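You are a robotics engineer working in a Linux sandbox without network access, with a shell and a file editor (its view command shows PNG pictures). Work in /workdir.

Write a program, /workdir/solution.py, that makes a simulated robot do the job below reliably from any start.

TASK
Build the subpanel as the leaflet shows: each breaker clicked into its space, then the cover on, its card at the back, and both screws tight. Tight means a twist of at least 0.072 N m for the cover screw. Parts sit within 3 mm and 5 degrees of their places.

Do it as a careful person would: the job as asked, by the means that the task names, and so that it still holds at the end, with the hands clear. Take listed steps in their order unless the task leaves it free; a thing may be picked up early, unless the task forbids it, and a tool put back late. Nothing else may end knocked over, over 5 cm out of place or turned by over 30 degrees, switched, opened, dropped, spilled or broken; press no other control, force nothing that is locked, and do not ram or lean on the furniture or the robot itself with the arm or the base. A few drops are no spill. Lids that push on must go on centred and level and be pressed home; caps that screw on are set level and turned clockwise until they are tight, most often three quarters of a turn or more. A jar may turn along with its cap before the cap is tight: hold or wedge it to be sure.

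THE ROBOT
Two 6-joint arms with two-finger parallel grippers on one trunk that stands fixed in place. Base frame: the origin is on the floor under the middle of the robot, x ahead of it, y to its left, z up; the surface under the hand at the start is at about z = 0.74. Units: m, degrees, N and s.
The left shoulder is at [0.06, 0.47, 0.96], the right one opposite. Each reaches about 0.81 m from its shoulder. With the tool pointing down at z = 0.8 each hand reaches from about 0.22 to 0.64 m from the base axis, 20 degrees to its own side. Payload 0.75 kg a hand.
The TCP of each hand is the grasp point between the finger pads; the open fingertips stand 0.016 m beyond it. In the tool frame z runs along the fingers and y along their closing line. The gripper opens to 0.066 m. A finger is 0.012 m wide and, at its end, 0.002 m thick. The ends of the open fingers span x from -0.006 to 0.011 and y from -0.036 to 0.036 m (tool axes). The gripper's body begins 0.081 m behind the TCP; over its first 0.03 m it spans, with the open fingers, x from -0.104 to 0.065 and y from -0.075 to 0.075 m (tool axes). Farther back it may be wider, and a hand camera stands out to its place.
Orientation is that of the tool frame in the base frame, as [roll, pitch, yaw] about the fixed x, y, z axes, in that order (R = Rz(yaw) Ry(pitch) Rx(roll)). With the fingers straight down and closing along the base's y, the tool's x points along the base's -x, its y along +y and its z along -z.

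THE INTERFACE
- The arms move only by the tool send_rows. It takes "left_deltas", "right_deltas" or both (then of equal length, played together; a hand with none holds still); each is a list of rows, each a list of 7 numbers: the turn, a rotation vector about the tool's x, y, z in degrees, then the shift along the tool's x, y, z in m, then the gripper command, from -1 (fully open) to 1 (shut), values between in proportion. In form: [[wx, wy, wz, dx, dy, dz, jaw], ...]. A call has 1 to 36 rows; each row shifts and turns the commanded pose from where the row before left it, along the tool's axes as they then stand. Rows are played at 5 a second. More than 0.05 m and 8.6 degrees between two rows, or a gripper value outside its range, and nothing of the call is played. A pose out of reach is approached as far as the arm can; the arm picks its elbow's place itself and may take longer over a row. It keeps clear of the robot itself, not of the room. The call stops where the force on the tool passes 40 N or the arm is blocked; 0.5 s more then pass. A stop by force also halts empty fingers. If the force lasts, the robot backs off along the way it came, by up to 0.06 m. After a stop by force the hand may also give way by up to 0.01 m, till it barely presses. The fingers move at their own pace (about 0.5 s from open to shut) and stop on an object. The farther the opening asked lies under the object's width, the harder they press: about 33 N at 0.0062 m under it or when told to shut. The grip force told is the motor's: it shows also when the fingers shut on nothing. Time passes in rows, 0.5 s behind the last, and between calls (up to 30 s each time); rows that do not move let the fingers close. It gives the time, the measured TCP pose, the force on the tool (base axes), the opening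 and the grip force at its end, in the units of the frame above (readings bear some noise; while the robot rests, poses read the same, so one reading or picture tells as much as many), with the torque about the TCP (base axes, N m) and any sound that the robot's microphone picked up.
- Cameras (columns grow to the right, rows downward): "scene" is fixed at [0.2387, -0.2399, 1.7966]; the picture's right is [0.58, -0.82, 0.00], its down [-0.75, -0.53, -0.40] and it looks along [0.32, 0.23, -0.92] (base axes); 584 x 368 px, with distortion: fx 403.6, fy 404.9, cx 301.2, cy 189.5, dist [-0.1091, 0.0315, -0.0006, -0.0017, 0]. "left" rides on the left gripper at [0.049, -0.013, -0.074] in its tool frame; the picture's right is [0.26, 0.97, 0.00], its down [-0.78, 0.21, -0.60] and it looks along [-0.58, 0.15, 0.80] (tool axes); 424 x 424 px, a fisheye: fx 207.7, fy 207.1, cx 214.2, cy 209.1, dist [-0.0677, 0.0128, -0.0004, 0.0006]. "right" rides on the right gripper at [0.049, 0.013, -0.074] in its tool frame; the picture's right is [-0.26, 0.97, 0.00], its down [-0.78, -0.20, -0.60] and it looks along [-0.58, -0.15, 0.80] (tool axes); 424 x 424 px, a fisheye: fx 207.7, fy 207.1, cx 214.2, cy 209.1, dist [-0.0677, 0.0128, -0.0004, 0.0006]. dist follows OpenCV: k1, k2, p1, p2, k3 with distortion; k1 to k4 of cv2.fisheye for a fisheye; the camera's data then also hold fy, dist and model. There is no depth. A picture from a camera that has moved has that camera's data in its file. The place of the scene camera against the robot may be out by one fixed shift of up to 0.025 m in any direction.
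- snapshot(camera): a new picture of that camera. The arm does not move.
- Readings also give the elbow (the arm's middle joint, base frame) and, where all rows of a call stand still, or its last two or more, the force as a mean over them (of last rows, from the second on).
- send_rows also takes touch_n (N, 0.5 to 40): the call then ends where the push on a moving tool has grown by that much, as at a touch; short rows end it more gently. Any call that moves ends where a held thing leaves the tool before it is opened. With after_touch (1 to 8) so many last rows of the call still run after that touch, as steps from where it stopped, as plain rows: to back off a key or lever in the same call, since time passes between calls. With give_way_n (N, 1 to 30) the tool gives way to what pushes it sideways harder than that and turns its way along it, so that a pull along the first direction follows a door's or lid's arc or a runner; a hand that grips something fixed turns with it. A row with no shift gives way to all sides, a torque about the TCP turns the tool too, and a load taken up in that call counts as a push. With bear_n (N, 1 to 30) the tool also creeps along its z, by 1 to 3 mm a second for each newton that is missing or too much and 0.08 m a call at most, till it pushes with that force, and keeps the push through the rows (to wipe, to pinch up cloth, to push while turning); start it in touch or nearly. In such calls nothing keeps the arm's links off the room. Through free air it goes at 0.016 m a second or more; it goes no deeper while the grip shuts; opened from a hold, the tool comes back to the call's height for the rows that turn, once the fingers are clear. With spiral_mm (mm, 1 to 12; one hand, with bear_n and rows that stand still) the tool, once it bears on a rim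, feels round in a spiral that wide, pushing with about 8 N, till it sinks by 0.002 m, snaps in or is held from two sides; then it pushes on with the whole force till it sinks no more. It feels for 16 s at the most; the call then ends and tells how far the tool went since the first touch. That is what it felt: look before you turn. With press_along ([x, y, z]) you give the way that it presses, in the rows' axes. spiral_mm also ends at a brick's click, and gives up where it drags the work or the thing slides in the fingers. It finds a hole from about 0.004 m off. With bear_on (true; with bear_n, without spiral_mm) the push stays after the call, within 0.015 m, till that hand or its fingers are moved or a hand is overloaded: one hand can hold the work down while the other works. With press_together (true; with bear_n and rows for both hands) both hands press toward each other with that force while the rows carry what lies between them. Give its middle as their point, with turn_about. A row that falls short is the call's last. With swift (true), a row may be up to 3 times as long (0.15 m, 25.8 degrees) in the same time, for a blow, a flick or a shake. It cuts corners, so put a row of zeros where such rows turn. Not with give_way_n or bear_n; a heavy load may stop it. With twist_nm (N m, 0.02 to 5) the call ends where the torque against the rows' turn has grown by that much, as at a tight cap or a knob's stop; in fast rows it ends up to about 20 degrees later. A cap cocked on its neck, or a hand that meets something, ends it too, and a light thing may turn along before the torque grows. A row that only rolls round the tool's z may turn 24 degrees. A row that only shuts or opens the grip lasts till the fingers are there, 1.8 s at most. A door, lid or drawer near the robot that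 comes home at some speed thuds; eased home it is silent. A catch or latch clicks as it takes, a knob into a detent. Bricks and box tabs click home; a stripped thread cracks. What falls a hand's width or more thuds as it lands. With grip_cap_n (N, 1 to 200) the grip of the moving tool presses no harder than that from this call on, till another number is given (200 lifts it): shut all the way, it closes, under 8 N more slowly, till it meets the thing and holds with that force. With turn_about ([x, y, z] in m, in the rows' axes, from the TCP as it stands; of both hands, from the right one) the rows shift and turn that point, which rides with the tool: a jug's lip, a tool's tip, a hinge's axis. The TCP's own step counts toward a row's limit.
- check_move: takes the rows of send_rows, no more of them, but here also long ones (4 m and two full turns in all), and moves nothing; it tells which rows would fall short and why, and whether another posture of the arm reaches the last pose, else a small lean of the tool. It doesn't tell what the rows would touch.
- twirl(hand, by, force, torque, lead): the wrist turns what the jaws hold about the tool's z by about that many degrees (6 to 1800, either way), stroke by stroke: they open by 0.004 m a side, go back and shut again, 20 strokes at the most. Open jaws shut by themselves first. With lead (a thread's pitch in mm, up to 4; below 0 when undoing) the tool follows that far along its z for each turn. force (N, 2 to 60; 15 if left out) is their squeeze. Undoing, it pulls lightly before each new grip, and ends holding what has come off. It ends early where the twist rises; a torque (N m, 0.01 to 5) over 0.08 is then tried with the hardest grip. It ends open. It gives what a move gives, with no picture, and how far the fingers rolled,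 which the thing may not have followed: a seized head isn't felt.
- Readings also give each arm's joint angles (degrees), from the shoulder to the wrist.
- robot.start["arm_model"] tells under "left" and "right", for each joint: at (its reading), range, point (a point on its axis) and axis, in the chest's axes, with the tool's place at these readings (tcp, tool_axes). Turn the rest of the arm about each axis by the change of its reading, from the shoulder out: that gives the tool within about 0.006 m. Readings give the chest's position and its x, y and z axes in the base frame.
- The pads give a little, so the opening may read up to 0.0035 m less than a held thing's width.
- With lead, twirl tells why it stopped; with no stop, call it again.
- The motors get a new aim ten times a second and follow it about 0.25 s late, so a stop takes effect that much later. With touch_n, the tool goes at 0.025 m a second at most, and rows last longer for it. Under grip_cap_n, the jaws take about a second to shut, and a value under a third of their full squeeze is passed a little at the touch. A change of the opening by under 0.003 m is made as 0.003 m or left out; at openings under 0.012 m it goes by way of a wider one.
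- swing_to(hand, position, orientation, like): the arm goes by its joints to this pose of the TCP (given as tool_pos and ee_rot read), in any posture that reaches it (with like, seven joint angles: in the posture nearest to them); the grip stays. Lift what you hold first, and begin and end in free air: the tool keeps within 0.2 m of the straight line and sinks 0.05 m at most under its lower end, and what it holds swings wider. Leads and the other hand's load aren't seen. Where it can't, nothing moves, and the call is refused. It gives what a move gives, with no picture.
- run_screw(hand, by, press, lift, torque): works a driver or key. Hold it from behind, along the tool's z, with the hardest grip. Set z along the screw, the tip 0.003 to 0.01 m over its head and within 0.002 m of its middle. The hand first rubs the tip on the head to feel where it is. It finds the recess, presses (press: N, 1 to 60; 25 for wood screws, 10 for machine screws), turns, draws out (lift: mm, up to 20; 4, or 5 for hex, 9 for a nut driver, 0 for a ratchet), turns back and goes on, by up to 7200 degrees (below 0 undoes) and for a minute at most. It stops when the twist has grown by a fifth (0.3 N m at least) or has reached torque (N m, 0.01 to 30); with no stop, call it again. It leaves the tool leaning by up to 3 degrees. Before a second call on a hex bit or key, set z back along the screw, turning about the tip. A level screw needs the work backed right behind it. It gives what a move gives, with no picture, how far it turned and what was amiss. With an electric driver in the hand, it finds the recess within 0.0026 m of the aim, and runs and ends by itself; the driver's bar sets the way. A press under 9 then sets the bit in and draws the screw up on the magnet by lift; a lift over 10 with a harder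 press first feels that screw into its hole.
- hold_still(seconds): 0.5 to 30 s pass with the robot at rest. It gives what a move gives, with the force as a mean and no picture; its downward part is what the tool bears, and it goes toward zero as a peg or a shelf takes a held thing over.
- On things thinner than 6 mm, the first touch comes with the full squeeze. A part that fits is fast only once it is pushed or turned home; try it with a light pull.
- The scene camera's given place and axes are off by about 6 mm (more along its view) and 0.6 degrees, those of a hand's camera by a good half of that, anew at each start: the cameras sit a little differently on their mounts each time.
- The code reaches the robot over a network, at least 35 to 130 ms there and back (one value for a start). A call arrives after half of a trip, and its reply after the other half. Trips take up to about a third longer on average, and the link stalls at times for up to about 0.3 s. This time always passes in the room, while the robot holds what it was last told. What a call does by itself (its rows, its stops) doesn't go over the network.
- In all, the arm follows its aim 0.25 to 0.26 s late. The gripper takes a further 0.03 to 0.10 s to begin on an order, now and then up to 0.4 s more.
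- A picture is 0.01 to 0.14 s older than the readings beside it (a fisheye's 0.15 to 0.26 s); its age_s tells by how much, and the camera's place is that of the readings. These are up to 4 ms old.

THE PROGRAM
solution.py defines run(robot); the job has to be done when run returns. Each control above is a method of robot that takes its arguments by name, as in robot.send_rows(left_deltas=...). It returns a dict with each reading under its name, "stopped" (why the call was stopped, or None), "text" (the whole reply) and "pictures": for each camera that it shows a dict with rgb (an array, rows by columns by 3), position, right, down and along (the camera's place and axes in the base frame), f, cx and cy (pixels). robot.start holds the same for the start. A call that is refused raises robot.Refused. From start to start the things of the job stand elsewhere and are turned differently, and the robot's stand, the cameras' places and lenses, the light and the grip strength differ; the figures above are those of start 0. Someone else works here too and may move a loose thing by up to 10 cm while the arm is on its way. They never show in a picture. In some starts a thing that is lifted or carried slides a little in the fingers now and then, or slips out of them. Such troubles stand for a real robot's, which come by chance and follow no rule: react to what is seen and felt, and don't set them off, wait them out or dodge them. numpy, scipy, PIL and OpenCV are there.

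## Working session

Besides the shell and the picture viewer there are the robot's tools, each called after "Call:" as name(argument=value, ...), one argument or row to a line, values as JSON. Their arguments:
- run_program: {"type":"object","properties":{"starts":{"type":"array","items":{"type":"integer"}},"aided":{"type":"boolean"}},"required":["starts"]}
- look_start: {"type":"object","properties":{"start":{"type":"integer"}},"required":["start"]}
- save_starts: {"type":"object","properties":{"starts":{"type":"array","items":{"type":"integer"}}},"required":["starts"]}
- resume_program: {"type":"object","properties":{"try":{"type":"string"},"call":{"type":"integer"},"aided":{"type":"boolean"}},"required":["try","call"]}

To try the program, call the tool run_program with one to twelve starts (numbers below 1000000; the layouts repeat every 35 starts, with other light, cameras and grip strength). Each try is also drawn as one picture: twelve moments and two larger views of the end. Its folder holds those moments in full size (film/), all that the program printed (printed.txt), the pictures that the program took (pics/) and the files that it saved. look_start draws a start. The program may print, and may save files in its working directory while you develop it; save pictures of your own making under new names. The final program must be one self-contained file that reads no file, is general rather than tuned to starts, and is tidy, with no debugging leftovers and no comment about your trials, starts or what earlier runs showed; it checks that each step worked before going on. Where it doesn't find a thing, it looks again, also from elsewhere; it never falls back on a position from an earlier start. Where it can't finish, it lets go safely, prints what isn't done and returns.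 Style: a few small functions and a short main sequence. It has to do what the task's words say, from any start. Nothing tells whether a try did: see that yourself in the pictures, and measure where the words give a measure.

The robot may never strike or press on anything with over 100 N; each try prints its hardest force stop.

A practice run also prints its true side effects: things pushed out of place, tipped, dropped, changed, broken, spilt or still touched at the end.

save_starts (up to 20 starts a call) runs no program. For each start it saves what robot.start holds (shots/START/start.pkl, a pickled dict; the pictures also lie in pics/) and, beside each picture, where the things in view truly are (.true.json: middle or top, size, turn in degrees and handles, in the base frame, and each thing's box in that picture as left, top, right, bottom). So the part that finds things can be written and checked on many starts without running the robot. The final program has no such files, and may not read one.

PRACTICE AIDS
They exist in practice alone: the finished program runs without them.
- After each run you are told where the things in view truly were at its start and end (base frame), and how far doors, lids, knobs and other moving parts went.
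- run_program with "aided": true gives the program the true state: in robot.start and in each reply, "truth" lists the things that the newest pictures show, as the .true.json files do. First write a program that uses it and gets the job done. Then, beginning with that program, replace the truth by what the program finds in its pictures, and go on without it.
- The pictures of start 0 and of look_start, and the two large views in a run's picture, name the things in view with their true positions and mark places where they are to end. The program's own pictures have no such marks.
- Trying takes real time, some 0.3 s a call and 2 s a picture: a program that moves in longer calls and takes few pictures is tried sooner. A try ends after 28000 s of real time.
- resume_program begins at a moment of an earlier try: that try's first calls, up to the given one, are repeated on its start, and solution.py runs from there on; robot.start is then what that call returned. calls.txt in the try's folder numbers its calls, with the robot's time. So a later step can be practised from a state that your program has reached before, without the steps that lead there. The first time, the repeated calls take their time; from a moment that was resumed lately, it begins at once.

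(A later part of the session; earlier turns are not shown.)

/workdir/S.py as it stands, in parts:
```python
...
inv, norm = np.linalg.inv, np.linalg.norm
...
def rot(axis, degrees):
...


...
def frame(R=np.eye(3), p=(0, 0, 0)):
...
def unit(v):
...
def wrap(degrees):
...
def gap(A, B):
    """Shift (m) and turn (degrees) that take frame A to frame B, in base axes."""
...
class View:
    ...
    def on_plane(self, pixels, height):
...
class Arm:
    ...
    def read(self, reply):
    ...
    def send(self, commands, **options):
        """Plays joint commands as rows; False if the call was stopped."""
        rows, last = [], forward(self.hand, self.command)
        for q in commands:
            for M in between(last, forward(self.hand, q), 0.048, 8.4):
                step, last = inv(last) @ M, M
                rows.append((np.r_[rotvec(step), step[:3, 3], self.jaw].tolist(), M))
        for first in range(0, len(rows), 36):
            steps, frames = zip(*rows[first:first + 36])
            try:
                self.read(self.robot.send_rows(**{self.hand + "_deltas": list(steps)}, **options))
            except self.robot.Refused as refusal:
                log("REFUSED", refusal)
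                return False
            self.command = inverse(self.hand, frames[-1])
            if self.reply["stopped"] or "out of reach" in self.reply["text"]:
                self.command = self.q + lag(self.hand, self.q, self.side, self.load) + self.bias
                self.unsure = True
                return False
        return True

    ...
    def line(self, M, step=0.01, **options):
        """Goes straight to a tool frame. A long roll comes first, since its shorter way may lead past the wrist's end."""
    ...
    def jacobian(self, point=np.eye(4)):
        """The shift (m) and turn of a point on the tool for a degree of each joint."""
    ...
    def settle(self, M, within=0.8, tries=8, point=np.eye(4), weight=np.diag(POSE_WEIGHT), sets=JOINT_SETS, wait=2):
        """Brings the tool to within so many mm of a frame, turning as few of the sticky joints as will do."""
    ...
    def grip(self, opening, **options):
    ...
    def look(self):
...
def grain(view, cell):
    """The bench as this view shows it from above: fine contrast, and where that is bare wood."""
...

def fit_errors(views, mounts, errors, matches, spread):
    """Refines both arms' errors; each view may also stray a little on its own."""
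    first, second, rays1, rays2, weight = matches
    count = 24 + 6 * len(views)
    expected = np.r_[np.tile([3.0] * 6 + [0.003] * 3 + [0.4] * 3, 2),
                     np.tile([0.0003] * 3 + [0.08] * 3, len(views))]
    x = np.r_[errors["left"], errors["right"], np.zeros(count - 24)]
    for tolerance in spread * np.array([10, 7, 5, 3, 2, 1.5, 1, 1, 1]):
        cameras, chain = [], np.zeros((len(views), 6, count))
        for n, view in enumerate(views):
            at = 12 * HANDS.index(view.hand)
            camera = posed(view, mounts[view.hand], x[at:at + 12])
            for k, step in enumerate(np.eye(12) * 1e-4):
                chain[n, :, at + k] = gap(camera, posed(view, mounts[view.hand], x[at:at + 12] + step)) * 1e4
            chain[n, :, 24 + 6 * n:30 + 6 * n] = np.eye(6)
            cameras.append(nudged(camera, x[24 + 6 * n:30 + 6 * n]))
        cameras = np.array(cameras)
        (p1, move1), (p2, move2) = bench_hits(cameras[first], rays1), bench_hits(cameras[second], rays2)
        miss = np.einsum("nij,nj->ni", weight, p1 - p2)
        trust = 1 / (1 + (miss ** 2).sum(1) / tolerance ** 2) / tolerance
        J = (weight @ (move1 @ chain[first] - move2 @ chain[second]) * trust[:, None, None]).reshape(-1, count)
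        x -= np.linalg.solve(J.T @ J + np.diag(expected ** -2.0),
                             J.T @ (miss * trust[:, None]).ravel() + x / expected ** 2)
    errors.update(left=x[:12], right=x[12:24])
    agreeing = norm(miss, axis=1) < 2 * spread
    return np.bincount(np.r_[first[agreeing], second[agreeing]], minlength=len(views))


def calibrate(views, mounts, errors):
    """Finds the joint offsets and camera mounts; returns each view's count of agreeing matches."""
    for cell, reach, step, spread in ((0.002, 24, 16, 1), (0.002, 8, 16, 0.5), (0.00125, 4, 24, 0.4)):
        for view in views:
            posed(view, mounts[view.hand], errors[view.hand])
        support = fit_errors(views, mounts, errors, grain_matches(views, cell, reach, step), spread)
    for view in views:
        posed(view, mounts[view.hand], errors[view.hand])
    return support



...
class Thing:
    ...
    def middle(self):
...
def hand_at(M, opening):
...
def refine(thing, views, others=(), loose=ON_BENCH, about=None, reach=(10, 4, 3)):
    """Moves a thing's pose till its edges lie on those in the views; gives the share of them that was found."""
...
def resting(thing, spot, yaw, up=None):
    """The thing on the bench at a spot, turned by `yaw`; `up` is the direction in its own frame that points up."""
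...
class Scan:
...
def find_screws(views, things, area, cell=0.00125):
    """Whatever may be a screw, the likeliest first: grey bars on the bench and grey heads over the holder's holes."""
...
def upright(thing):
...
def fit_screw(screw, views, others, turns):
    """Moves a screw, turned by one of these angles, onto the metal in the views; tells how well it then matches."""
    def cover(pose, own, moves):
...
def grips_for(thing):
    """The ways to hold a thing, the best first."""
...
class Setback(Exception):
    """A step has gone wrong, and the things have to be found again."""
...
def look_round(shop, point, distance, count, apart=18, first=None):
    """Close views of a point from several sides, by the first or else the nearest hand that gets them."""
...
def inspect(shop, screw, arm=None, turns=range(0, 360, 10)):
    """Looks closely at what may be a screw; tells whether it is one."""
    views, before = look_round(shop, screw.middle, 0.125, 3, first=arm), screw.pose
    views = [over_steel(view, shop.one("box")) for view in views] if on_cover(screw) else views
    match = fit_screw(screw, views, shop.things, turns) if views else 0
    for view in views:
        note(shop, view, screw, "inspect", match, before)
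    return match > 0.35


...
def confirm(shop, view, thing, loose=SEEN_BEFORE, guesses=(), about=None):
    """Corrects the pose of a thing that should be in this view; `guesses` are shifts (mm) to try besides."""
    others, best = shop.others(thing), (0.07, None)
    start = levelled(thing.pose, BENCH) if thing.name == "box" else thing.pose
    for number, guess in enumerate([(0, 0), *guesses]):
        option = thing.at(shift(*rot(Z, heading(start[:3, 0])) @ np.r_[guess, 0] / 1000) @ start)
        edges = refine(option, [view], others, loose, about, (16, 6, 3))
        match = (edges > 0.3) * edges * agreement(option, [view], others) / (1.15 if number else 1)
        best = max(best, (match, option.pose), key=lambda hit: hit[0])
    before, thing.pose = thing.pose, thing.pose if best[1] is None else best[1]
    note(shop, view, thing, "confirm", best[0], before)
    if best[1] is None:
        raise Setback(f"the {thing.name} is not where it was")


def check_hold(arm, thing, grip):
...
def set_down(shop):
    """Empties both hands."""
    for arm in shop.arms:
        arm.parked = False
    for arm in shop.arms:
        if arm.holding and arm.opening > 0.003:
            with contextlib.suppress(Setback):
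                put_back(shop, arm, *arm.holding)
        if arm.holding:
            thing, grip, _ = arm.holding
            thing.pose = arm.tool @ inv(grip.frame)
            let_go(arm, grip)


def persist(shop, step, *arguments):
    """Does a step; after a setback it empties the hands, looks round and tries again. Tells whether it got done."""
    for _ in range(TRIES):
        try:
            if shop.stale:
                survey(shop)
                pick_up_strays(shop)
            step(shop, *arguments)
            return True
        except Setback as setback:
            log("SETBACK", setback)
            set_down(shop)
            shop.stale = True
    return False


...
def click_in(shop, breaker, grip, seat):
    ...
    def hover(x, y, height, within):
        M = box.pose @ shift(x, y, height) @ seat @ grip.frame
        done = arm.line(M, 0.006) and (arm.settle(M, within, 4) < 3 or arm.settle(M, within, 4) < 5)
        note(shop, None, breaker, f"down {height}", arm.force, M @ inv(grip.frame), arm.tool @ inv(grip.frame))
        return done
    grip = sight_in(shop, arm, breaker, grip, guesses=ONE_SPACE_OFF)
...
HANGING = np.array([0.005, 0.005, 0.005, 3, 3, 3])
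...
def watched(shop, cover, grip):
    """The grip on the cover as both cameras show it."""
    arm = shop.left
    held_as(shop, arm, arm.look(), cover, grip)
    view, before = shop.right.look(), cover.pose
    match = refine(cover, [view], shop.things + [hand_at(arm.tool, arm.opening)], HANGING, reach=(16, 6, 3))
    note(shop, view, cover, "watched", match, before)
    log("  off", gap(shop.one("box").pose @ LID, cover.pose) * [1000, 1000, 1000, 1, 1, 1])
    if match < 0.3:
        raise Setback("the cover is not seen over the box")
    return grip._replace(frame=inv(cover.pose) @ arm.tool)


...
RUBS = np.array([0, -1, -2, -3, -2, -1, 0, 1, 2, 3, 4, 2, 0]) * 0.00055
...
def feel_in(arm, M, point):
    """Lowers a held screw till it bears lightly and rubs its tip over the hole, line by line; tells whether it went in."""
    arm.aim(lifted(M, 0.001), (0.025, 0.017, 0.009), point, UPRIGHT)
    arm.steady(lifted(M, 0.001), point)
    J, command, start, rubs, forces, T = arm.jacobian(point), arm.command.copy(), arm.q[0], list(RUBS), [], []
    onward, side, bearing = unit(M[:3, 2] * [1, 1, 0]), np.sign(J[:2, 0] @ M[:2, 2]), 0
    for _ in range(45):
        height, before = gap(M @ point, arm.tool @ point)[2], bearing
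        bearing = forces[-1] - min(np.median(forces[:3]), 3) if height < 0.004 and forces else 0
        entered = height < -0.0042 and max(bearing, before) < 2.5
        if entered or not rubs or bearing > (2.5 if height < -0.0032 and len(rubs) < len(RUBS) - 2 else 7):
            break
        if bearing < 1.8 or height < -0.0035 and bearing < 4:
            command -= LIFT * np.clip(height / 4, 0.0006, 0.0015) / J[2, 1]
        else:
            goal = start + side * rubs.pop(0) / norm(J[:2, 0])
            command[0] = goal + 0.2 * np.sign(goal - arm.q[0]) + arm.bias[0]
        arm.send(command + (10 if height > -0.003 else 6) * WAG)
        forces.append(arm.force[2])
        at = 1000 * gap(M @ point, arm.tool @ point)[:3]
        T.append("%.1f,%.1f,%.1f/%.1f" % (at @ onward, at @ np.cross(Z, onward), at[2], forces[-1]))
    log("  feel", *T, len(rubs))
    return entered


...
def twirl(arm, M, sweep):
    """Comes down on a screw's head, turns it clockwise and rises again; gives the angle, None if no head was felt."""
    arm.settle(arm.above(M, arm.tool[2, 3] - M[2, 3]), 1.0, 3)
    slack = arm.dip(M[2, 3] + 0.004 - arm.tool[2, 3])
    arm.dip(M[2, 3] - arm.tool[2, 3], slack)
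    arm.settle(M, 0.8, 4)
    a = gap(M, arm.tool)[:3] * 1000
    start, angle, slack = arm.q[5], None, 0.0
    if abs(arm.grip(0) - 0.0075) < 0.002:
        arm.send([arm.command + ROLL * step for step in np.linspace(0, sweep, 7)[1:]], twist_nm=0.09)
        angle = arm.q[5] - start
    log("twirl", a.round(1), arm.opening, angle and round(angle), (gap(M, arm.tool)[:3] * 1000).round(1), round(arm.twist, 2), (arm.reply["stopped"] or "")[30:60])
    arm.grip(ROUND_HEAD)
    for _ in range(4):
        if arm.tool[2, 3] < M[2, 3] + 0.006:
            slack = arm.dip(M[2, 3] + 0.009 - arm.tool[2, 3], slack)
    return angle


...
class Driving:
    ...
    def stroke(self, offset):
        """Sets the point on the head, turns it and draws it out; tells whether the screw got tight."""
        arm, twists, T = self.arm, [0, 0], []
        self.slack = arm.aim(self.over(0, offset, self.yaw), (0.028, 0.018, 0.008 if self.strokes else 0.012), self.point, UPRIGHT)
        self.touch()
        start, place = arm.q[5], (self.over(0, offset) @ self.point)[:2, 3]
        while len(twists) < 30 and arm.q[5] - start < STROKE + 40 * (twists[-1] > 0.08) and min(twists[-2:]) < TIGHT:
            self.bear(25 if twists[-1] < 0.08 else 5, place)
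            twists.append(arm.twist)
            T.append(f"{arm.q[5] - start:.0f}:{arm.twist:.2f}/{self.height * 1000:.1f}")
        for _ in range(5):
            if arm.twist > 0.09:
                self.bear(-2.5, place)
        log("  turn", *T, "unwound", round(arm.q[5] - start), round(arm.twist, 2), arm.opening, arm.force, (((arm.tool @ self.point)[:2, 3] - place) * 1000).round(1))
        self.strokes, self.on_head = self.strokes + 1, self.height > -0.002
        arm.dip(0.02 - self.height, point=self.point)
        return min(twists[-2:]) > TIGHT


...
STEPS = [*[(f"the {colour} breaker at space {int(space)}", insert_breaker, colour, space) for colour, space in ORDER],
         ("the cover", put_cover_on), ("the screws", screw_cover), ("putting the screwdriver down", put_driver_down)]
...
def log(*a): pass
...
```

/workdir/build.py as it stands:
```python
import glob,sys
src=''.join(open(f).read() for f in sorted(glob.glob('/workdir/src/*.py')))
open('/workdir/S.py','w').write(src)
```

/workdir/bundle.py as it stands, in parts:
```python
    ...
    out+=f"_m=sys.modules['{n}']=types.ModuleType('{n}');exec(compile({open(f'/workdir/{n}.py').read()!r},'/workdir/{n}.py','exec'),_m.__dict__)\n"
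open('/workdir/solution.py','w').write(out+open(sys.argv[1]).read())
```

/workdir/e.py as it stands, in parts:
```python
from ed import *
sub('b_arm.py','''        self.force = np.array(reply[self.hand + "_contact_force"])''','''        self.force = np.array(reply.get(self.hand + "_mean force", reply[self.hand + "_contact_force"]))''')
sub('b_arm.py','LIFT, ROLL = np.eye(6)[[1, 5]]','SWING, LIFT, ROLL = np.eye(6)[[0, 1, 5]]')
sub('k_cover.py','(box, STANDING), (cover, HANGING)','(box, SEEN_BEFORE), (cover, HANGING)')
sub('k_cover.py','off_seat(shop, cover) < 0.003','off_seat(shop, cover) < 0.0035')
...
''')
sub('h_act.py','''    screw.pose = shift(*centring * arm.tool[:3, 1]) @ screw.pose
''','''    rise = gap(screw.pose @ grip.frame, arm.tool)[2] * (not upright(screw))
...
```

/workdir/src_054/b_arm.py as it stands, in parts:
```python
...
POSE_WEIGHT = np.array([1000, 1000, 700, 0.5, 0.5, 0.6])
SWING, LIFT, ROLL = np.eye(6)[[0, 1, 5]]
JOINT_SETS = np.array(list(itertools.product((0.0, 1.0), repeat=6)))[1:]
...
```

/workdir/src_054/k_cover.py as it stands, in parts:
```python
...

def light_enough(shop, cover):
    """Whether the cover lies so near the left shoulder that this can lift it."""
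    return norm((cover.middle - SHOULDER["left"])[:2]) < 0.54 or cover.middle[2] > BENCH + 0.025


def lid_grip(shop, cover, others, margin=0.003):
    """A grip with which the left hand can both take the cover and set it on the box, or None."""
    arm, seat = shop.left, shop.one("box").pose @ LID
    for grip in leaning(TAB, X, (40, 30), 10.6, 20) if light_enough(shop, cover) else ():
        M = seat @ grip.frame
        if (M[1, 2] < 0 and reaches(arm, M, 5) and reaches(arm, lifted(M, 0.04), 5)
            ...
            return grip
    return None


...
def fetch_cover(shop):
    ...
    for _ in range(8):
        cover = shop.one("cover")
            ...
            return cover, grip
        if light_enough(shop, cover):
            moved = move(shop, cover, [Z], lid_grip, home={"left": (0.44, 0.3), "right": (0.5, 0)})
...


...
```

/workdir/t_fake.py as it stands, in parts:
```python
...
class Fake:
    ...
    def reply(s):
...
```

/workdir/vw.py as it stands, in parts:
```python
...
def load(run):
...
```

```bash
cd /workdir && export OMP_NUM_THREADS=1; python3 - <<'E'
from ed import *
sub('h_act.py',"with contextlib.suppress(Setback):","with contextlib.suppress(Setback, ValueError):")
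sub('h_act.py',"""        except Setback as setback:
            log("SETBACK", setback)
""","""        except (Setback, ValueError) as setback:
            log("SETBACK", setback)
            print(f"{shop.right.reply['t']:.0f} s: {setback}")
""")
sub('c_calib.py',"""    agreeing = norm(miss, axis=1) < 2 * spread
    return np.bincount(np.r_[first[agreeing], second[agreeing]], minlength=len(views))
""","")
sub('c_calib.py',"""; returns each view's count of agreeing matches.""",".")
sub('c_calib.py',"support = fit_errors","fit_errors")
sub('c_calib.py',"    return support\n","")
E
cat > tidy.py <<'E'
"""tidy.py : solution.py without the dev hooks"""
import glob,re,ast
src='\n\n\n'.join(open(f).read().strip('\n') for f in sorted(glob.glob('/workdir/src/*.py')) if 'z_dev' not in f)+'\n'
def sub(a,b):
    global src
    assert src.count(a)==1,(src.count(a),a)
    src=src.replace(a,b)
src=re.sub(r'^ *for view in views:\n *note\(.*\n','',src,flags=re.M)
src=re.sub(r'^ *(note|log|keep|checkpoint)\(.*\n','',src,flags=re.M)
src=re.sub(r'^ *T\.append\(.*\n','',src,flags=re.M)
sub("except self.robot.Refused as refusal:","except self.robot.Refused:")
sub("views, before = look_round(shop, screw.middle, 0.125, 3, first=arm), screw.pose","views = look_round(shop, screw.middle, 0.125, 3, first=arm)")
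sub("""    match = fit_screw(screw, views, shop.things, turns) if views else 0
    return match > 0.35
""","""    return bool(views) and fit_screw(screw, views, shop.things, turns) > 0.35
""")
sub("""    before, thing.pose = thing.pose, thing.pose if best[1] is None else best[1]
    if best[1] is None:
        raise Setback(f"the {thing.name} is not where it was")
""","""    if best[1] is None:
        raise Setback(f"the {thing.name} is not where it was")
    thing.pose = best[1]
""")
sub("""    view, before = shop.right.look(), cover.pose
    match = refine(cover, [view], shop.things + [hand_at(arm.tool, arm.opening)], HANGING, reach=(16, 6, 3))
    if match < 0.3:
""","""    if refine(cover, [shop.right.look()], shop.things + [hand_at(arm.tool, arm.opening)], HANGING, reach=(16, 6, 3)) < 0.3:
""")
sub("""        done = arm.line(M, 0.006) and (arm.settle(M, within, 4) < 3 or arm.settle(M, within, 4) < 5)
        return done
""","""        return arm.line(M, 0.006) and (arm.settle(M, within, 4) < 3 or arm.settle(M, within, 4) < 5)
""")
sub("rubs, forces, T = arm.jacobian(point), arm.command.copy(), arm.q[0], list(RUBS), [], []","rubs, forces = arm.jacobian(point), arm.command.copy(), arm.q[0], list(RUBS), []")
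sub("onward, side, bearing = unit(M[:3, 2] * [1, 1, 0]), np.sign","side, bearing = np.sign")
sub("        at = 1000 * gap(M @ point, arm.tool @ point)[:3]\n","")
sub("    a = gap(M, arm.tool)[:3] * 1000\n","")
sub("arm, twists, T = self.arm, [0, 0], []","arm, twists = self.arm, [0, 0]")
src='''"""Builds the subpanel: clicks the breakers in, sets the cover on and tightens its two screws.

The hand cameras first calibrate both arms on the bench's grain. Things are then found by fitting their shapes to the
pictures, and are looked at again before each grip. A step that goes wrong raises a Setback: the hands are emptied,
the bench is surveyed anew and the step is tried again.
"""
'''+src
open('/workdir/solution.py','w').write(src)
tree=ast.parse(src)
for f in ast.walk(tree):
    if isinstance(f,ast.FunctionDef):
        st={n.id for n in ast.walk(f) if isinstance(n,ast.Name) and isinstance(n.ctx,ast.Store)}|{a.arg for a in f.args.args}
        ld={n.id for n in ast.walk(f) if isinstance(n,ast.Name) and isinstance(n.ctx,ast.Load)}
        if st-ld-{'_','self'}: print('unused in',f.name,st-ld-{'_','self'})
loads=[n.id for n in ast.walk(tree) if isinstance(n,ast.Name) and isinstance(n.ctx,ast.Load)]+[n.attr for n in ast.walk(tree) if isinstance(n,ast.Attribute) and isinstance(n.ctx,ast.Load)]
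tops=[n.name for n in ast.walk(tree) if isinstance(n,(ast.FunctionDef,ast.ClassDef))]+[x.id for n in tree.body if isinstance(n,ast.Assign) for x in ast.walk(n) if isinstance(x,ast.Name) and isinstance(x.ctx,ast.Store)]+[n.attr for n in ast.walk(tree) if isinstance(n,ast.Attribute) and isinstance(n.ctx,ast.Store)]
print('unused',sorted(set(tops)-set(loads)))
import builtins
known=set(tops)|set(dir(builtins))|{n.id for n in ast.walk(tree) if isinstance(n,ast.Name) and isinstance(n.ctx,ast.Store)}|{a.arg for a in ast.walk(tree) if isinstance(a,ast.arg)}|{(a.asname or a.name) for a in ast.walk(tree) if isinstance(a,ast.alias)}|{h.name for h in ast.walk(tree) if isinstance(h,ast.ExceptHandler)}
print('undefined',{n.id for n in ast.walk(tree) if isinstance(n,ast.Name)}-known,'lines',src.count('\n'),'longest',sorted(map(len,src.split('\n')))[-5:])
E
python3 tidy.py; python3 build.py; diff S.py solution.py | grep -v -E "^< *(note|log|keep|checkpoint)\(" | grep -E "^[<>]" | cut -c1-150; grep -n "'t'\]" dev.py solution.py | head; cat t_fake.py | head -60
```

```text
unused in light_enough {'shop'}
unused ['SWING', '_', '__init__', 'on_plane', 'wrap']
undefined set() lines 2444 longest [133, 134, 136, 138, 140]
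> """Builds the subpanel: clicks the breakers in, sets the cover on and tightens its two screws.
> 
> The hand cameras first calibrate both arms on the bench's grain. Things are then found by fitting their shapes to the
> pictures, and are looked at again before each grip. A step that goes wrong raises a Setback: the hands are emptied,
> the bench is surveyed anew and the step is tried again.
> """
< 
<             except self.robot.Refused as refusal:
>             except self.robot.Refused:
> 
< 
<     views, before = look_round(shop, screw.middle, 0.125, 3, first=arm), screw.pose
>     views = look_round(shop, screw.middle, 0.125, 3, first=arm)
<     match = fit_screw(screw, views, shop.things, turns) if views else 0
<     for view in views:
<     return match > 0.35
>     return bool(views) and fit_screw(screw, views, shop.things, turns) > 0.35
<             for view in views:
<     for view in views:
<     before, thing.pose = thing.pose, thing.pose if best[1] is None else best[1]
>     thing.pose = best[1]
<         done = arm.line(M, 0.006) and (arm.settle(M, within, 4) < 3 or arm.settle(M, within, 4) < 5)
<         return done
>         return arm.line(M, 0.006) and (arm.settle(M, within, 4) < 3 or arm.settle(M, within, 4) < 5)
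<     view, before = shop.right.look(), cover.pose
<     match = refine(cover, [view], shop.things + [hand_at(arm.tool, arm.opening)], HANGING, reach=(16, 6, 3))
<     if match < 0.3:
>     if refine(cover, [shop.right.look()], shop.things + [hand_at(arm.tool, arm.opening)], HANGING, reach=(16, 6, 3)) < 0.3:
<     for view in views:
<     J, command, start, rubs, forces, T = arm.jacobian(point), arm.command.copy(), arm.q[0], list(RUBS), [], []
<     onward, side, bearing = unit(M[:3, 2] * [1, 1, 0]), np.sign(J[:2, 0] @ M[:2, 2]), 0
>     J, command, start, rubs, forces = arm.jacobian(point), arm.command.copy(), arm.q[0], list(RUBS), []
>     side, bearing = np.sign(J[:2, 0] @ M[:2, 2]), 0
<         at = 1000 * gap(M @ point, arm.tool @ point)[:3]
<         T.append("%.1f,%.1f,%.1f/%.1f" % (at @ onward, at @ np.cross(Z, onward), at[2], forces[-1]))
<     a = gap(M, arm.tool)[:3] * 1000
<         arm, twists, T = self.arm, [0, 0], []
>         arm, twists = self.arm, [0, 0]
<             T.append(f"{arm.q[5] - start:.0f}:{arm.twist:.2f}/{self.height * 1000:.1f}")
< 
< 
< # ---- development only
< def note(*a): pass
< def log(*a): pass
< def checkpoint(*a): pass
< def keep(*a): pass
solution.py:1621:            print(f"{shop.right.reply['t']:.0f} s: {setback}")
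import dev,S,sys,io
from dev import *
class Fake:
    class Refused(Exception): pass
    def __init__(s): s.n=0;s.t=0;s.w={'left':.066,'right':.066};s.width=0.0079
    def bind(s,shop): s.arms={a.hand:a for a in shop.arms};s.cmd={a.hand:forward(a.hand,a.command) for a in shop.arms}
    def reply(s):
        r={'text':'','stopped':None};s.n+=1
        for h,a in s.arms.items():
            q=inverse(h,s.cmd[h]);M=forward(h,q-lag(h,q,a.side,a.load)-a.bias)
            r[h+'_ee_rot']=Rotation.from_matrix(M[:3,:3]).as_euler('xyz',degrees=True);r[h+'_tool_pos']=M[:3,3];r[h+'_width']=s.w[h]
            r[h+'_contact_force']=[0,0,0.];r[h+'_torque']=[0,0,0.]
        return r
    def send_rows(s,**a):
        for h in HANDS:
            for row in a.get(h+'_deltas',[]):
                s.cmd[h]=s.cmd[h]@frame(turn(row[:3]),row[3:6]);s.w[h]=max(s.width,(1-row[6])/2*.066)
        return s.reply()
    def swing_to(s,hand,position,orientation,like):
        s.cmd[hand]=frame(Rotation.from_euler('xyz',orientation,degrees=True).as_matrix(),position);return s.reply()
F=dev.R=Fake();S.log=lambda *a:print(' ',*[str(x)[:60] for x in a[:5]]) if a[0] in ('facing','laid','blocked','SETBACK') else None
S.note=lambda *a,**k:None;S.checkpoint=S.note
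S.confirm=lambda *a,**k:None;S.Arm.look=lambda s:None
def insp(shop,sc,*a):
    if not upright(sc): sc.pose=lifted(sc.pose,BENCH-sc.lowest)
    return True
S.inspect=insp
def held(shop,arm,view,thing,grip): return grip
S.held_as=held
for run in sys.argv[1:]:
    shop=restore(run+'/cp_7');F.bind(shop);shop.one('box').pose=shift(0,-.09,0)@shop.one('box').pose;F.width=.0079
    sc=shop.named('screw')[0];print(run,'upright',upright(sc),sc.middle)
    res=[False,False,True];fi=S.feel_in
    def feel(*a):
        fi(*a);print('   screw at',sc.middle,sc.pose[:3,2],sc.lowest);return res.pop(0)
    S.feel_in=feel;S.enter_screw(shop,1);S.feel_in=fi
    F.width=.0315;S.watch_point=lambda shop,driver,grip,spot:apply(inv(grip.frame),POINT)
    st=S.Driving.stroke;res=[False,True,False,False,False,False,True]
    S.Driving.stroke=lambda s,o:(st(s,o),res.pop(0))[1]
    d=shop.one('driver');print('driver',d.middle,d.room(shop.others(d),.1))
    S.tighten_screws(shop);S.put_driver_down(shop);S.Driving.stroke=st;print(shop.screws,d.middle,F.n)
    F.width=.0076;ws=[0,0.0076,0,0,.0076,.0076,.0076,.0076];tw=S.twirl
    def tw2(arm,M,sweep):
        F.width=ws.pop(0);q0=arm.q[5];a=tw(arm,M,sweep);print('   twirl',round(q0),sweep,a,round(arm.q[5]));return a
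    S.twirl=tw2;print(S.run_down(shop,1,0,800));S.twirl=tw
```

```bash
cd /workdir && export OMP_NUM_THREADS=1; cat > t_area.py <<'E'
import dev,S,sys,time
from dev import *
for spec in sys.argv[1:]:
    W,m,e,seen,things,kit=pickle.load(open(f'runs/{spec}.pkl','rb'))
    mid=[t for t in pickle.load(open(f'runs/{spec.split("/")[0]}/survey0.pkl','rb'))[4] if t.name=='box'][0].middle[1]
    oth=[t for t in things if t.name!='screw'];true=[t for t in things if t.name=='screw']
    c=find_screws(W,oth,(0.185,0.82,mid-.685,mid+.685))
    print(spec[9:],len(true),*[('T' if any(norm(s.middle-t.middle)<.02 for t in true) else 'u' if upright(s) else f'({s.middle[0]:.3f},{s.middle[1]-mid:.3f})') for s in c[:9]],flush=True)
E
(python3 t_area.py 054_start15{2,3,4,5,6,7}/survey0 054_start160/survey{3,5,8} > /tmp/a1 & python3 t_area.py 054_start1{58,59,60,61,62,63}/survey0 054_start161/survey{2,3} 054_start162/survey3 > /tmp/a2; wait; cat /tmp/a1 /tmp/a2)
```

```text
152/survey0 2 T T u u
153/survey0 1 T (0.694,-0.245) u u
154/survey0 2 T T (0.195,-0.259) u u
155/survey0 2 T T u u
156/survey0 1 (0.651,-0.410) T u u
157/survey0 2 T T u u
160/survey3 1 T (0.200,0.055) (0.331,-0.669) (0.196,0.081) u u
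160/survey5 1 T (0.331,-0.669) (0.279,0.320) u u
160/survey8 0 (0.331,-0.668) u u
158/survey0 2 T T u u
159/survey0 2 T T (0.251,-0.364) (0.684,-0.139) (0.561,0.155) (0.706,-0.136) (0.671,-0.139) u
160/survey0 2 T T u u
161/survey0 2 T T u
162/survey0 2 T T (0.718,-0.238) u u
163/survey0 2 T T (0.293,-0.631) u u
161/survey2 1 T u u
161/survey3 1 T (0.199,0.100) u u
162/survey3 2 T T (0.719,-0.134) u u
```

```bash
cd /workdir && export OMP_NUM_THREADS=1; python3 - <<'E'
from ed import *
sub('h_act.py',"""print(f"{shop.right.reply['t']:.0f} s: {setback}")""","""print(f"{setback}; looking again")""")
sub('k_cover.py',"def light_enough(shop, cover):","def light_enough(cover):")
sub('k_cover.py',"if light_enough(shop, cover) else ()","if light_enough(cover) else ()")
sub('k_cover.py',"        if light_enough(shop, cover):","        if light_enough(cover):")
sub('b_arm.py',"SWING, LIFT, ROLL = np.eye(6)[[0, 1, 5]]","LIFT, ROLL = np.eye(6)[[1, 5]]")
s=open('tidy.py').read()
s=s.replace("src='''\"\"\"Builds","""sub('''def wrap(degrees):
    return (degrees + 180) % 360 - 180


''','')
src=re.sub(r'\\n    def on_plane.*\\n.*\\n.*\\n','',src)
src='''\"\"\"Builds""")
open('tidy.py','w').write(s)
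E
python3 tidy.py; python3 -c "
import solution as s; print(s.STEPS[0][0], len(s.grips_for(s.resting(s.Thing('screw',s.SCREW,s.frame(s.rot(s.Y,82))),s.X*.5,0))))"; grep -n -A8 "def rays" solution.py; grep -n "#" solution.py | grep -v -- "-----"
```

```text
unused ['_', '__init__']
undefined set() lines 2436 longest [133, 134, 136, 138, 140]
the green breaker at space 1 430
170:    def rays(self, pixels):
171-        xy = (pixels - self.centre) / self.focal
172-        r = angle = norm(xy, axis=-1, keepdims=True) + 1e-12
173-        for _ in range(8):
174-            angle = r / self.bent(angle)
175-        return np.concatenate([xy / r * np.sin(angle), np.cos(angle)], -1) @ self.camera[:3, :3].T
176-
177-
178-def camera_frame(picture):
753:# For each paint: its usual tone, the spread of that, and how much warmer it looks in the shade.
1321:# Hand poses about the shoulder: azimuth toward the middle, radius, height, lean, slant and roll.
```

Call:
run_program(
  starts=[164,165,166,167,168,169,170,171,172,173,174,175],
)

```text
start 164: the program ran to its end; ended at 2279 s after 1118 calls; force stops 0; side effects: none; picture: runs/055_start164/film.png
truly, at the start (base frame, m): panel cover middle [0.61, 0.206, 0.756], turned -98.0 degrees; double breaker middle [0.626, -0.339, 0.782], turned -89.0 degrees; single breaker middle [0.432, 0.029, 0.752], turned -17.0 degrees; single breaker middle [0.444, -0.338, 0.782], turned -68.0 degrees; single breaker middle [0.29, 0.05, 0.752], turned -38.0 degrees; single breaker middle [0.471, -0.44, 0.752], turned 64.0 degrees; single breaker middle [0.378, 0.175, 0.752], turned 155.0 degrees; single breaker middle [0.43, -0.567, 0.752], turned 117.0 degrees; panel screwdriver middle [0.406, -0.179, 0.755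], turned -80.0 degrees; subpanel box middle [0.57, -0.15, 0.777], turned -90.0 degrees
truly, at the end (base frame, m): panel cover middle [0.308, -0.17, 0.821], turned -91.0 degrees; double breaker middle [0.31, -0.095, 0.794], turned -91.0 degrees; single breaker middle [0.309, -0.133, 0.794], turned -91.0 degrees; single breaker middle [0.309, -0.158, 0.794], turned -91.0 degrees; single breaker middle [0.308, -0.184, 0.794], turned -91.0 degrees; single breaker middle [0.307, -0.26, 0.794], turned -91.0 degrees; single breaker middle [0.307, -0.234, 0.794], turned -91.0 degrees; single breaker middle [0.308, -0.209, 0.794], turned -91.0 degrees; cover screw middle [0.311, -0.049, 0.809], turned -32.0 degrees; cover screw middle [0.306, -0.293, 0.809], turned -111.0 degrees; panel screwdriver middle [0.277, -0.572, 0.755], turned 133.0 degrees; cover screw holder middle [0.6, -0.48, 0.749], turned -90.0 degrees; subpanel box middle [0.308, -0.171, 0.777], turned -91.0 degrees

start 165: the program ran to its end; ended at 2848 s after 1354 calls; force stops 1, the hardest at 46 N; side effects: none; picture: runs/055_start165/film.png
truly, at the start (base frame, m): panel cover middle [0.713, 0.26, 0.756], turned -97.0 degrees; double breaker middle [0.651, -0.309, 0.765], turned 116.0 degrees; single breaker middle [0.377, 0.118, 0.752], turned -98.0 degrees; single breaker middle [0.388, -0.24, 0.752], turned -120.0 degrees; single breaker middle [0.554, 0.13, 0.752], turned -92.0 degrees; single breaker middle [0.52, -0.335, 0.752], turned 168.0 degrees; single breaker middle [0.349, 0.257, 0.752], turned 10.0 degrees; single breaker middle [0.462, -0.525, 0.752], turned 94.0 degrees; cover screw middle [0.596, -0.424, 0.743], turned -128.0 degrees; cover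 screw middle [0.508, -0.45, 0.743], turned 149.0 degrees; panel screwdriver middle [0.472, -0.038, 0.755], turned -89.0 degrees; subpanel box middle [0.62, -0.1, 0.777], turned -90.0 degrees
truly, at the end (base frame, m): panel cover middle [0.307, -0.169, 0.821], turned -94.0 degrees; double breaker middle [0.313, -0.093, 0.794], turned -94.0 degrees; single breaker middle [0.303, -0.258, 0.794], turned -94.0 degrees; single breaker middle [0.309, -0.156, 0.794], turned -94.0 degrees; single breaker middle [0.308, -0.182, 0.794], turned -94.0 degrees; single breaker middle [0.306, -0.207, 0.794], turned -94.0 degrees; single breaker middle [0.304, -0.232, 0.794], turned -94.0 degrees; single breaker middle [0.311, -0.131, 0.794], turned -94.0 degrees; cover screw middle [0.301, -0.291, 0.809], turned -81.0 degrees; panel screwdriver middle [0.334, -0.591, 0.748], turned -104.0 degrees; subpanel box middle [0.308, -0.169, 0.777], turned -94.0 degrees; cover screw holder middle [0.65, -0.43, 0.749], turned -90.0 degrees
the right arm was stopped on its way; looking again
the left arm was stopped on its way; looking again

start 166: the program ran to its end; ended at 3075 s after 1521 calls; force stops 0; side effects: none; picture: runs/055_start166/film.png
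truly, at the start (base frame, m): panel cover middle [0.647, 0.283, 0.756], turned -89.0 degrees; double breaker middle [0.67, -0.282, 0.765], turned 5.0 degrees; single breaker middle [0.312, 0.039, 0.752], turned 74.0 degrees; single breaker middle [0.371, -0.243, 0.752], turned -49.0 degrees; single breaker middle [0.505, 0.157, 0.752], turned 90.0 degrees; single breaker middle [0.497, -0.274, 0.782], turned -70.0 degrees; single breaker middle [0.441, 0.367, 0.752], turned -124.0 degrees; single breaker middle [0.41, -0.402, 0.752], turned -142.0 degrees; panel screwdriver middle [0.435, -0.046, 0.755], turned -103.0 degrees; subpanel box middle [0.57, -0.05, 0.777], turned -90.0 degrees
truly, at the end (base frame, m): panel cover middle [0.315, -0.171, 0.821], turned -93.0 degrees; double breaker middle [0.317, -0.095, 0.794], turned -93.0 degrees; single breaker middle [0.315, -0.133, 0.794], turned -93.0 degrees; single breaker middle [0.314, -0.158, 0.794], turned -93.0 degrees; single breaker middle [0.313, -0.183, 0.794], turned -93.0 degrees; single breaker middle [0.312, -0.209, 0.794], turned -93.0 degrees; single breaker middle [0.311, -0.234, 0.794], turned -93.0 degrees; single breaker middle [0.31, -0.259, 0.794], turned -93.0 degrees; cover screw middle [0.308, -0.293, 0.809], turned -109.0 degrees; panel screwdriver middle [0.285, -0.486, 0.755], turned 89.0 degrees; cover screw holder middle [0.6, -0.38, 0.749], turned -90.0 degrees; subpanel box middle [0.314, -0.171, 0.777], turned -93.0 degrees
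the right arm was stopped on its way; looking again
the right arm was stopped on its way; looking again
the right arm was stopped on its way; looking again
the right arm was stopped on its way; looking again

start 167: the program ran to its end; ended at 2821 s after 1357 calls; force stops 0; side effects: none; picture: runs/055_start167/film.png
truly, at the start (base frame, m): panel cover middle [0.691, 0.284, 0.756], turned 100.0 degrees; double breaker middle [0.67, -0.351, 0.765], turned -60.0 degrees; single breaker middle [0.491, 0.092, 0.752], turned -145.0 degrees; single breaker middle [0.383, -0.318, 0.782], turned -115.0 degrees; single breaker middle [0.303, 0.087, 0.752], turned -51.0 degrees; single breaker middle [0.448, -0.451, 0.752], turned 121.0 degrees; single breaker middle [0.287, 0.175, 0.752], turned -121.0 degrees; single breaker middle [0.446, -0.574, 0.752], turned 24.0 degrees; panel screwdriver middle [0.385, -0.148, 0.755], turned -62.0 degrees; subpanel box middle [0.57, -0.15, 0.777], turned -90.0 degrees; cover screw holder middle [0.6, -0.48, 0.749], turned -90.0 degrees
truly, at the end (base frame, m): panel cover middle [0.308, -0.183, 0.821], turned -94.0 degrees; double breaker middle [0.313, -0.107, 0.794], turned -94.0 degrees; single breaker middle [0.301, -0.272, 0.794], turned -94.0 degrees; single breaker middle [0.308, -0.17, 0.794], turned -94.0 degrees; single breaker middle [0.307, -0.196, 0.794], turned -95.0 degrees; single breaker middle [0.31, -0.145, 0.794], turned -94.0 degrees; single breaker middle [0.303, -0.246, 0.794], turned -94.0 degrees; single breaker middle [0.305, -0.221, 0.794], turned -94.0 degrees; cover screw middle [0.299, -0.305, 0.809], turned -131.0 degrees; panel screwdriver middle [0.271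, -0.57, 0.755], turned 133.0 degrees; cover screw holder middle [0.6, -0.48, 0.749], turned -90.0 degrees; subpanel box middle [0.307, -0.183, 0.777], turned -94.0 degrees
the right arm was stopped on its way; looking again
the cover is not where it was; looking again

start 168: the program ran to its end; ended at 3041 s after 1438 calls; force stops 0; side effects: none; picture: runs/055_start168/film.png
truly, at the start (base frame, m): panel cover middle [0.678, 0.252, 0.756], turned -82.0 degrees; double breaker middle [0.695, -0.251, 0.765], turned -14.0 degrees; single breaker middle [0.424, 0.078, 0.752], turned 33.0 degrees; single breaker middle [0.341, -0.186, 0.752], turned 127.0 degrees; single breaker middle [0.517, 0.17, 0.782], turned 169.0 degrees; single breaker middle [0.499, -0.329, 0.752], turned 151.0 degrees; single breaker middle [0.471, 0.299, 0.752], turned -51.0 degrees; single breaker middle [0.419, -0.515, 0.752], turned -175.0 degrees; panel screwdriver middle [0.452, -0.133, 0.755], turned -94.0 degrees; subpanel box middle [0.57, -0.1, 0.777], turned -90.0 degrees
truly, at the end (base frame, m): panel cover middle [0.316, -0.168, 0.821], turned -93.0 degrees; double breaker middle [0.321, -0.093, 0.794], turned -94.0 degrees; single breaker middle [0.319, -0.131, 0.794], turned -94.0 degrees; single breaker middle [0.318, -0.156, 0.794], turned -94.0 degrees; single breaker middle [0.316, -0.182, 0.794], turned -94.0 degrees; single breaker middle [0.312, -0.258, 0.794], turned -93.0 degrees; single breaker middle [0.313, -0.232, 0.794], turned -93.0 degrees; single breaker middle [0.315, -0.207, 0.794], turned -93.0 degrees; cover screw middle [0.31, -0.291, 0.809], turned -166.0 degrees; panel screwdriver middle [0.388, -0.527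, 0.752], turned 125.0 degrees; cover screw holder middle [0.6, -0.43, 0.749], turned -90.0 degrees; subpanel box middle [0.317, -0.169, 0.777], turned -93.0 degrees
the blue is not where it was; looking again
the right arm was stopped on its way; looking again

start 169: the program ran to its end; ended at 3644 s after 1701 calls; force stops 1, the hardest at 43 N; side effects: none; picture: runs/055_start169/film.png
truly, at the start (base frame, m): panel cover middle [0.609, 0.384, 0.756], turned -101.0 degrees; double breaker middle [0.649, -0.234, 0.765], turned 179.0 degrees; single breaker middle [0.413, 0.145, 0.782], turned -95.0 degrees; single breaker middle [0.536, -0.212, 0.752], turned -100.0 degrees; single breaker middle [0.322, 0.167, 0.752], turned 15.0 degrees; single breaker middle [0.475, -0.295, 0.752], turned 45.0 degrees; single breaker middle [0.394, 0.336, 0.752], turned -7.0 degrees; single breaker middle [0.306, -0.199, 0.752], turned -134.0 degrees; cover screw middle [0.68, -0.342, 0.76], turned -108.0 degrees; cover screw middle [0.578, -0.33, 0.743], turned 179.0 degrees; panel screwdriver middle [0.407, -0.017, 0.755], turned -84.0 degrees; subpanel box middle [0.57, 0.0, 0.777], turned -90.0 degrees
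truly, at the end (base frame, m): panel cover middle [0.322, -0.174, 0.821], turned -84.0 degrees; double breaker middle [0.314, -0.098, 0.794], turned -84.0 degrees; single breaker middle [0.326, -0.212, 0.794], turned -84.0 degrees; single breaker middle [0.321, -0.162, 0.794], turned -84.0 degrees; single breaker middle [0.323, -0.187, 0.794], turned -84.0 degrees; single breaker middle [0.332, -0.263, 0.794], turned -84.0 degrees; single breaker middle [0.329, -0.237, 0.794], turned -84.0 degrees; single breaker middle [0.318, -0.136, 0.794], turned -84.0 degrees; cover screw middle [0.335, -0.295, 0.809], turned 2.0 degrees; cover screw middle [0.309, -0.053, 0.809], turned -47.0 degrees; subpanel box middle [0.322, -0.174, 0.777], turned -84.0 degrees
the left arm was stopped on its way; looking again
something is in the left hand's way; looking again
the right arm was stopped on its way; looking again
the driver is not in the fingers; looking again
the right arm was stopped on its way; looking again

start 170: the program ran to its end; ended at 4015 s after 1998 calls; force stops 0; side effects: none; picture: runs/055_start170/film.png
truly, at the start (base frame, m): panel cover middle [0.662, 0.391, 0.756], turned -78.0 degrees; double breaker middle [0.636, -0.172, 0.765], turned -100.0 degrees; single breaker middle [0.487, 0.248, 0.782], turned -63.0 degrees; single breaker middle [0.503, -0.149, 0.752], turned 96.0 degrees; single breaker middle [0.346, 0.228, 0.752], turned 153.0 degrees; single breaker middle [0.293, -0.124, 0.752], turned -95.0 degrees; single breaker middle [0.401, 0.364, 0.752], turned -26.0 degrees; single breaker middle [0.396, -0.296, 0.752], turned 2.0 degrees; cover screw middle [0.548, -0.256, 0.743], turned -88.0 degrees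; cover screw middle [0.418, -0.205, 0.743], turned -155.0 degrees; panel screwdriver middle [0.418, -0.003, 0.755], turned -92.0 degrees; subpanel box middle [0.57, 0.05, 0.777], turned -90.0 degrees; cover screw holder middle [0.6, -0.28, 0.749], turned -90.0 degrees
truly, at the end (base frame, m): panel cover middle [0.318, -0.171, 0.821], turned -86.0 degrees; double breaker middle [0.313, -0.096, 0.794], turned -86.0 degrees; single breaker middle [0.325, -0.26, 0.794], turned -86.0 degrees; single breaker middle [0.317, -0.159, 0.794], turned -86.0 degrees; single breaker middle [0.319, -0.184, 0.794], turned -86.0 degrees; single breaker middle [0.315, -0.134, 0.794], turned -86.0 degrees; single breaker middle [0.323, -0.235, 0.794], turned -85.0 degrees; single breaker middle [0.321, -0.21, 0.794], turned -86.0 degrees; cover screw middle [0.328, -0.293, 0.809], turned -81.0 degrees; panel screwdriver middle [0.273, -0.49, 0.755], turned 136.0 degrees; subpanel box middle [0.318, -0.172, 0.777], turned -86.0 degrees
the right arm was stopped on its way; looking again
the left arm was stopped on its way; looking again
the right arm was stopped on its way; looking again
the screw is not in the fingers; looking again

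start 171: the program ran to its end; ended at 3833 s after 1877 calls; force stops 1, the hardest at 40 N; side effects: none; picture: runs/055_start171/film.png
truly, at the start (base frame, m): panel cover middle [0.672, 0.395, 0.756], turned -106.0 degrees; double breaker middle [0.58, -0.17, 0.765], turned 57.0 degrees; single breaker middle [0.276, 0.093, 0.752], turned 71.0 degrees; single breaker middle [0.32, -0.066, 0.752], turned 179.0 degrees; single breaker middle [0.427, 0.314, 0.752], turned -159.0 degrees; single breaker middle [0.297, -0.219, 0.752], turned 111.0 degrees; single breaker middle [0.421, 0.425, 0.752], turned -92.0 degrees; single breaker middle [0.423, -0.234, 0.752], turned 19.0 degrees; cover screw middle [0.547, -0.266, 0.743], turned 28.0 degrees; panel screwdriver middle [0.438, -0.045, 0.755], turned -100.0 degrees; subpanel box middle [0.57, 0.05, 0.777], turned -90.0 degrees; cover screw holder middle [0.6, -0.28, 0.749], turned -90.0 degrees
truly, at the end (base frame, m): panel cover middle [0.317, -0.183, 0.821], turned -84.0 degrees; double breaker middle [0.31, -0.106, 0.794], turned -84.0 degrees; single breaker middle [0.327, -0.27, 0.794], turned -85.0 degrees; single breaker middle [0.317, -0.169, 0.794], turned -84.0 degrees; single breaker middle [0.319, -0.194, 0.794], turned -84.0 degrees; single breaker middle [0.314, -0.144, 0.794], turned -84.0 degrees; single breaker middle [0.324, -0.245, 0.794], turned -84.0 degrees; single breaker middle [0.322, -0.22, 0.794], turned -84.0 degrees; cover screw middle [0.331, -0.303, 0.809], turned 2.0 degrees; cover screw middle [0.305, -0.06, 0.809], turned -33.0 degrees; panel screwdriver middle [0.265, -0.497, 0.755], turned 134.0 degrees; subpanel box middle [0.318,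 -0.182, 0.777], turned -84.0 degrees
the yellow is not in the fingers; looking again
the right arm was stopped on its way; looking again
the left arm was stopped on its way; looking again
the right arm was stopped on its way; looking again

start 172: the program ran to its end; ended at 2517 s after 1150 calls; force stops 1, the hardest at 40 N; side effects: none; picture: runs/055_start172/film.png
truly, at the start (base frame, m): panel cover middle [0.625, 0.239, 0.756], turned -82.0 degrees; double breaker middle [0.589, -0.297, 0.765], turned -130.0 degrees; single breaker middle [0.301, -0.061, 0.752], turned -128.0 degrees; single breaker middle [0.411, -0.281, 0.752], turned 142.0 degrees; single breaker middle [0.418, 0.178, 0.752], turned 178.0 degrees; single breaker middle [0.329, -0.397, 0.752], turned -5.0 degrees; single breaker middle [0.288, 0.17, 0.752], turned -101.0 degrees; single breaker middle [0.467, -0.44, 0.752], turned -180.0 degrees; cover screw middle [0.483, -0.368, 0.743], turned -151.0 degrees; panel screwdriver middle [0.439, -0.102, 0.755], turned -90.0 degrees; subpanel box middle [0.57, -0.1, 0.777], turned -90.0 degrees
truly, at the end (base frame, m): panel cover middle [0.315, -0.173, 0.821], turned -92.0 degrees; double breaker middle [0.317, -0.097, 0.794], turned -92.0 degrees; single breaker middle [0.315, -0.135, 0.794], turned -92.0 degrees; single breaker middle [0.314, -0.161, 0.794], turned -92.0 degrees; single breaker middle [0.314, -0.186, 0.794], turned -92.0 degrees; single breaker middle [0.311, -0.262, 0.794], turned -92.0 degrees; single breaker middle [0.312, -0.237, 0.794], turned -92.0 degrees; single breaker middle [0.313, -0.212, 0.794], turned -92.0 degrees; cover screw middle [0.31, -0.295, 0.809], turned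 -28.0 degrees; panel screwdriver middle [0.258, -0.569, 0.755], turned 120.0 degrees; cover screw holder middle [0.6, -0.43, 0.749], turned -90.0 degrees; subpanel box middle [0.314, -0.174, 0.777], turned -92.0 degrees

start 173: the program ran to its end; ended at 2801 s after 1318 calls; force stops 1, the hardest at 57 N; side effects: none; picture: runs/055_start173/film.png
truly, at the start (base frame, m): panel cover middle [0.668, 0.314, 0.756], turned -177.0 degrees; double breaker middle [0.633, -0.272, 0.765], turned -139.0 degrees; single breaker middle [0.542, 0.155, 0.782], turned -70.0 degrees; single breaker middle [0.524, -0.244, 0.752], turned -165.0 degrees; single breaker middle [0.299, 0.103, 0.752], turned -89.0 degrees; single breaker middle [0.414, -0.185, 0.782], turned -82.0 degrees; single breaker middle [0.31, 0.179, 0.752], turned 89.0 degrees; single breaker middle [0.399, -0.399, 0.752], turned -16.0 degrees; cover screw middle [0.538, -0.319, 0.743], turned -115.0 degrees; panel screwdriver middle [0.417, 0.057, 0.755], turned -109.0 degrees; subpanel box middle [0.57, -0.05, 0.777], turned -90.0 degrees
truly, at the end (base frame, m): panel cover middle [0.318, -0.173, 0.821], turned -93.0 degrees; double breaker middle [0.322, -0.098, 0.794], turned -92.0 degrees; single breaker middle [0.315, -0.262, 0.794], turned -93.0 degrees; single breaker middle [0.319, -0.161, 0.794], turned -93.0 degrees; single breaker middle [0.318, -0.186, 0.794], turned -93.0 degrees; single breaker middle [0.317, -0.212, 0.794], turned -93.0 degrees; single breaker middle [0.316, -0.237, 0.794], turned -93.0 degrees; single breaker middle [0.32, -0.136, 0.794], turned -93.0 degrees; cover screw middle [0.313, -0.296, 0.809], turned -114.0 degrees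; panel screwdriver middle [0.284, -0.572, 0.755], turned 90.0 degrees; cover screw holder middle [0.6, -0.38, 0.749], turned -90.0 degrees; subpanel box middle [0.319, -0.174, 0.777], turned -93.0 degrees
the red is not where it was; looking again

start 174: the program ran to its end; ended at 3331 s after 1593 calls; force stops 1, the hardest at 40 N; side effects: none; picture: runs/055_start174/film.png
truly, at the start (base frame, m): panel cover middle [0.689, 0.287, 0.756], turned -92.0 degrees; double breaker middle [0.678, -0.258, 0.765], turned 108.0 degrees; single breaker middle [0.538, 0.216, 0.752], turned -176.0 degrees; single breaker middle [0.337, -0.141, 0.752], turned 153.0 degrees; single breaker middle [0.359, 0.139, 0.752], turned -48.0 degrees; single breaker middle [0.399, -0.294, 0.782], turned -70.0 degrees; single breaker middle [0.382, 0.286, 0.752], turned 105.0 degrees; single breaker middle [0.476, -0.434, 0.752], turned -173.0 degrees; panel screwdriver middle [0.438, -0.082, 0.755], turned -99.0 degrees; subpanel box middle [0.57, -0.05, 0.777], turned -90.0 degrees
truly, at the end (base frame, m): panel cover middle [0.32, -0.173, 0.821], turned -92.0 degrees; double breaker middle [0.323, -0.097, 0.794], turned -92.0 degrees; single breaker middle [0.317, -0.262, 0.794], turned -92.0 degrees; single breaker middle [0.32, -0.16, 0.794], turned -92.0 degrees; single breaker middle [0.32, -0.186, 0.794], turned -92.0 degrees; single breaker middle [0.321, -0.135, 0.794], turned -92.0 degrees; single breaker middle [0.318, -0.237, 0.794], turned -92.0 degrees; single breaker middle [0.319, -0.211, 0.794], turned -92.0 degrees; cover screw middle [0.316, -0.295, 0.809], turned -76.0 degrees; panel screwdriver middle [0.483, -0.36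, 0.755], turned 88.0 degrees; cover screw holder middle [0.6, -0.38, 0.749], turned -90.0 degrees; subpanel box middle [0.32, -0.173, 0.777], turned -92.0 degrees
the right arm was stopped on its way; looking again
the red is not where it was; looking again
the driver is not in the fingers; looking again

start 175: the program ran to its end; ended at 2621 s after 1250 calls; force stops 0; side effects: none; picture: runs/055_start175/film.png
truly, at the start (base frame, m): panel cover middle [0.714, 0.253, 0.756], turned -107.0 degrees; double breaker middle [0.686, -0.311, 0.765], turned -64.0 degrees; single breaker middle [0.526, 0.136, 0.752], turned 10.0 degrees; single breaker middle [0.524, -0.308, 0.752], turned -4.0 degrees; single breaker middle [0.415, 0.16, 0.752], turned -102.0 degrees; single breaker middle [0.53, -0.392, 0.782], turned -98.0 degrees; single breaker middle [0.532, 0.278, 0.752], turned -2.0 degrees; single breaker middle [0.549, -0.47, 0.752], turned 169.0 degrees; cover screw middle [0.61, -0.345, 0.743], turned 0.0 degrees; panel screwdriver middle [0.465, -0.1, 0.755], turned -112.0 degrees
truly, at the end (base frame, m): panel cover middle [0.316, -0.175, 0.821], turned -93.0 degrees; double breaker middle [0.321, -0.1, 0.794], turned -93.0 degrees; single breaker middle [0.312, -0.264, 0.794], turned -93.0 degrees; single breaker middle [0.317, -0.163, 0.794], turned -93.0 degrees; single breaker middle [0.316, -0.188, 0.794], turned -93.0 degrees; single breaker middle [0.319, -0.138, 0.794], turned -93.0 degrees; single breaker middle [0.313, -0.239, 0.794], turned -93.0 degrees; single breaker middle [0.315, -0.214, 0.794], turned -93.0 degrees; cover screw middle [0.31, -0.297, 0.809], turned -84.0 degrees; panel screwdriver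 middle [0.296, -0.591, 0.755], turned -91.0 degrees; subpanel box middle [0.317, -0.176, 0.777], turned -93.0 degrees; cover screw holder middle [0.65, -0.43, 0.749], turned -90.0 degrees
```

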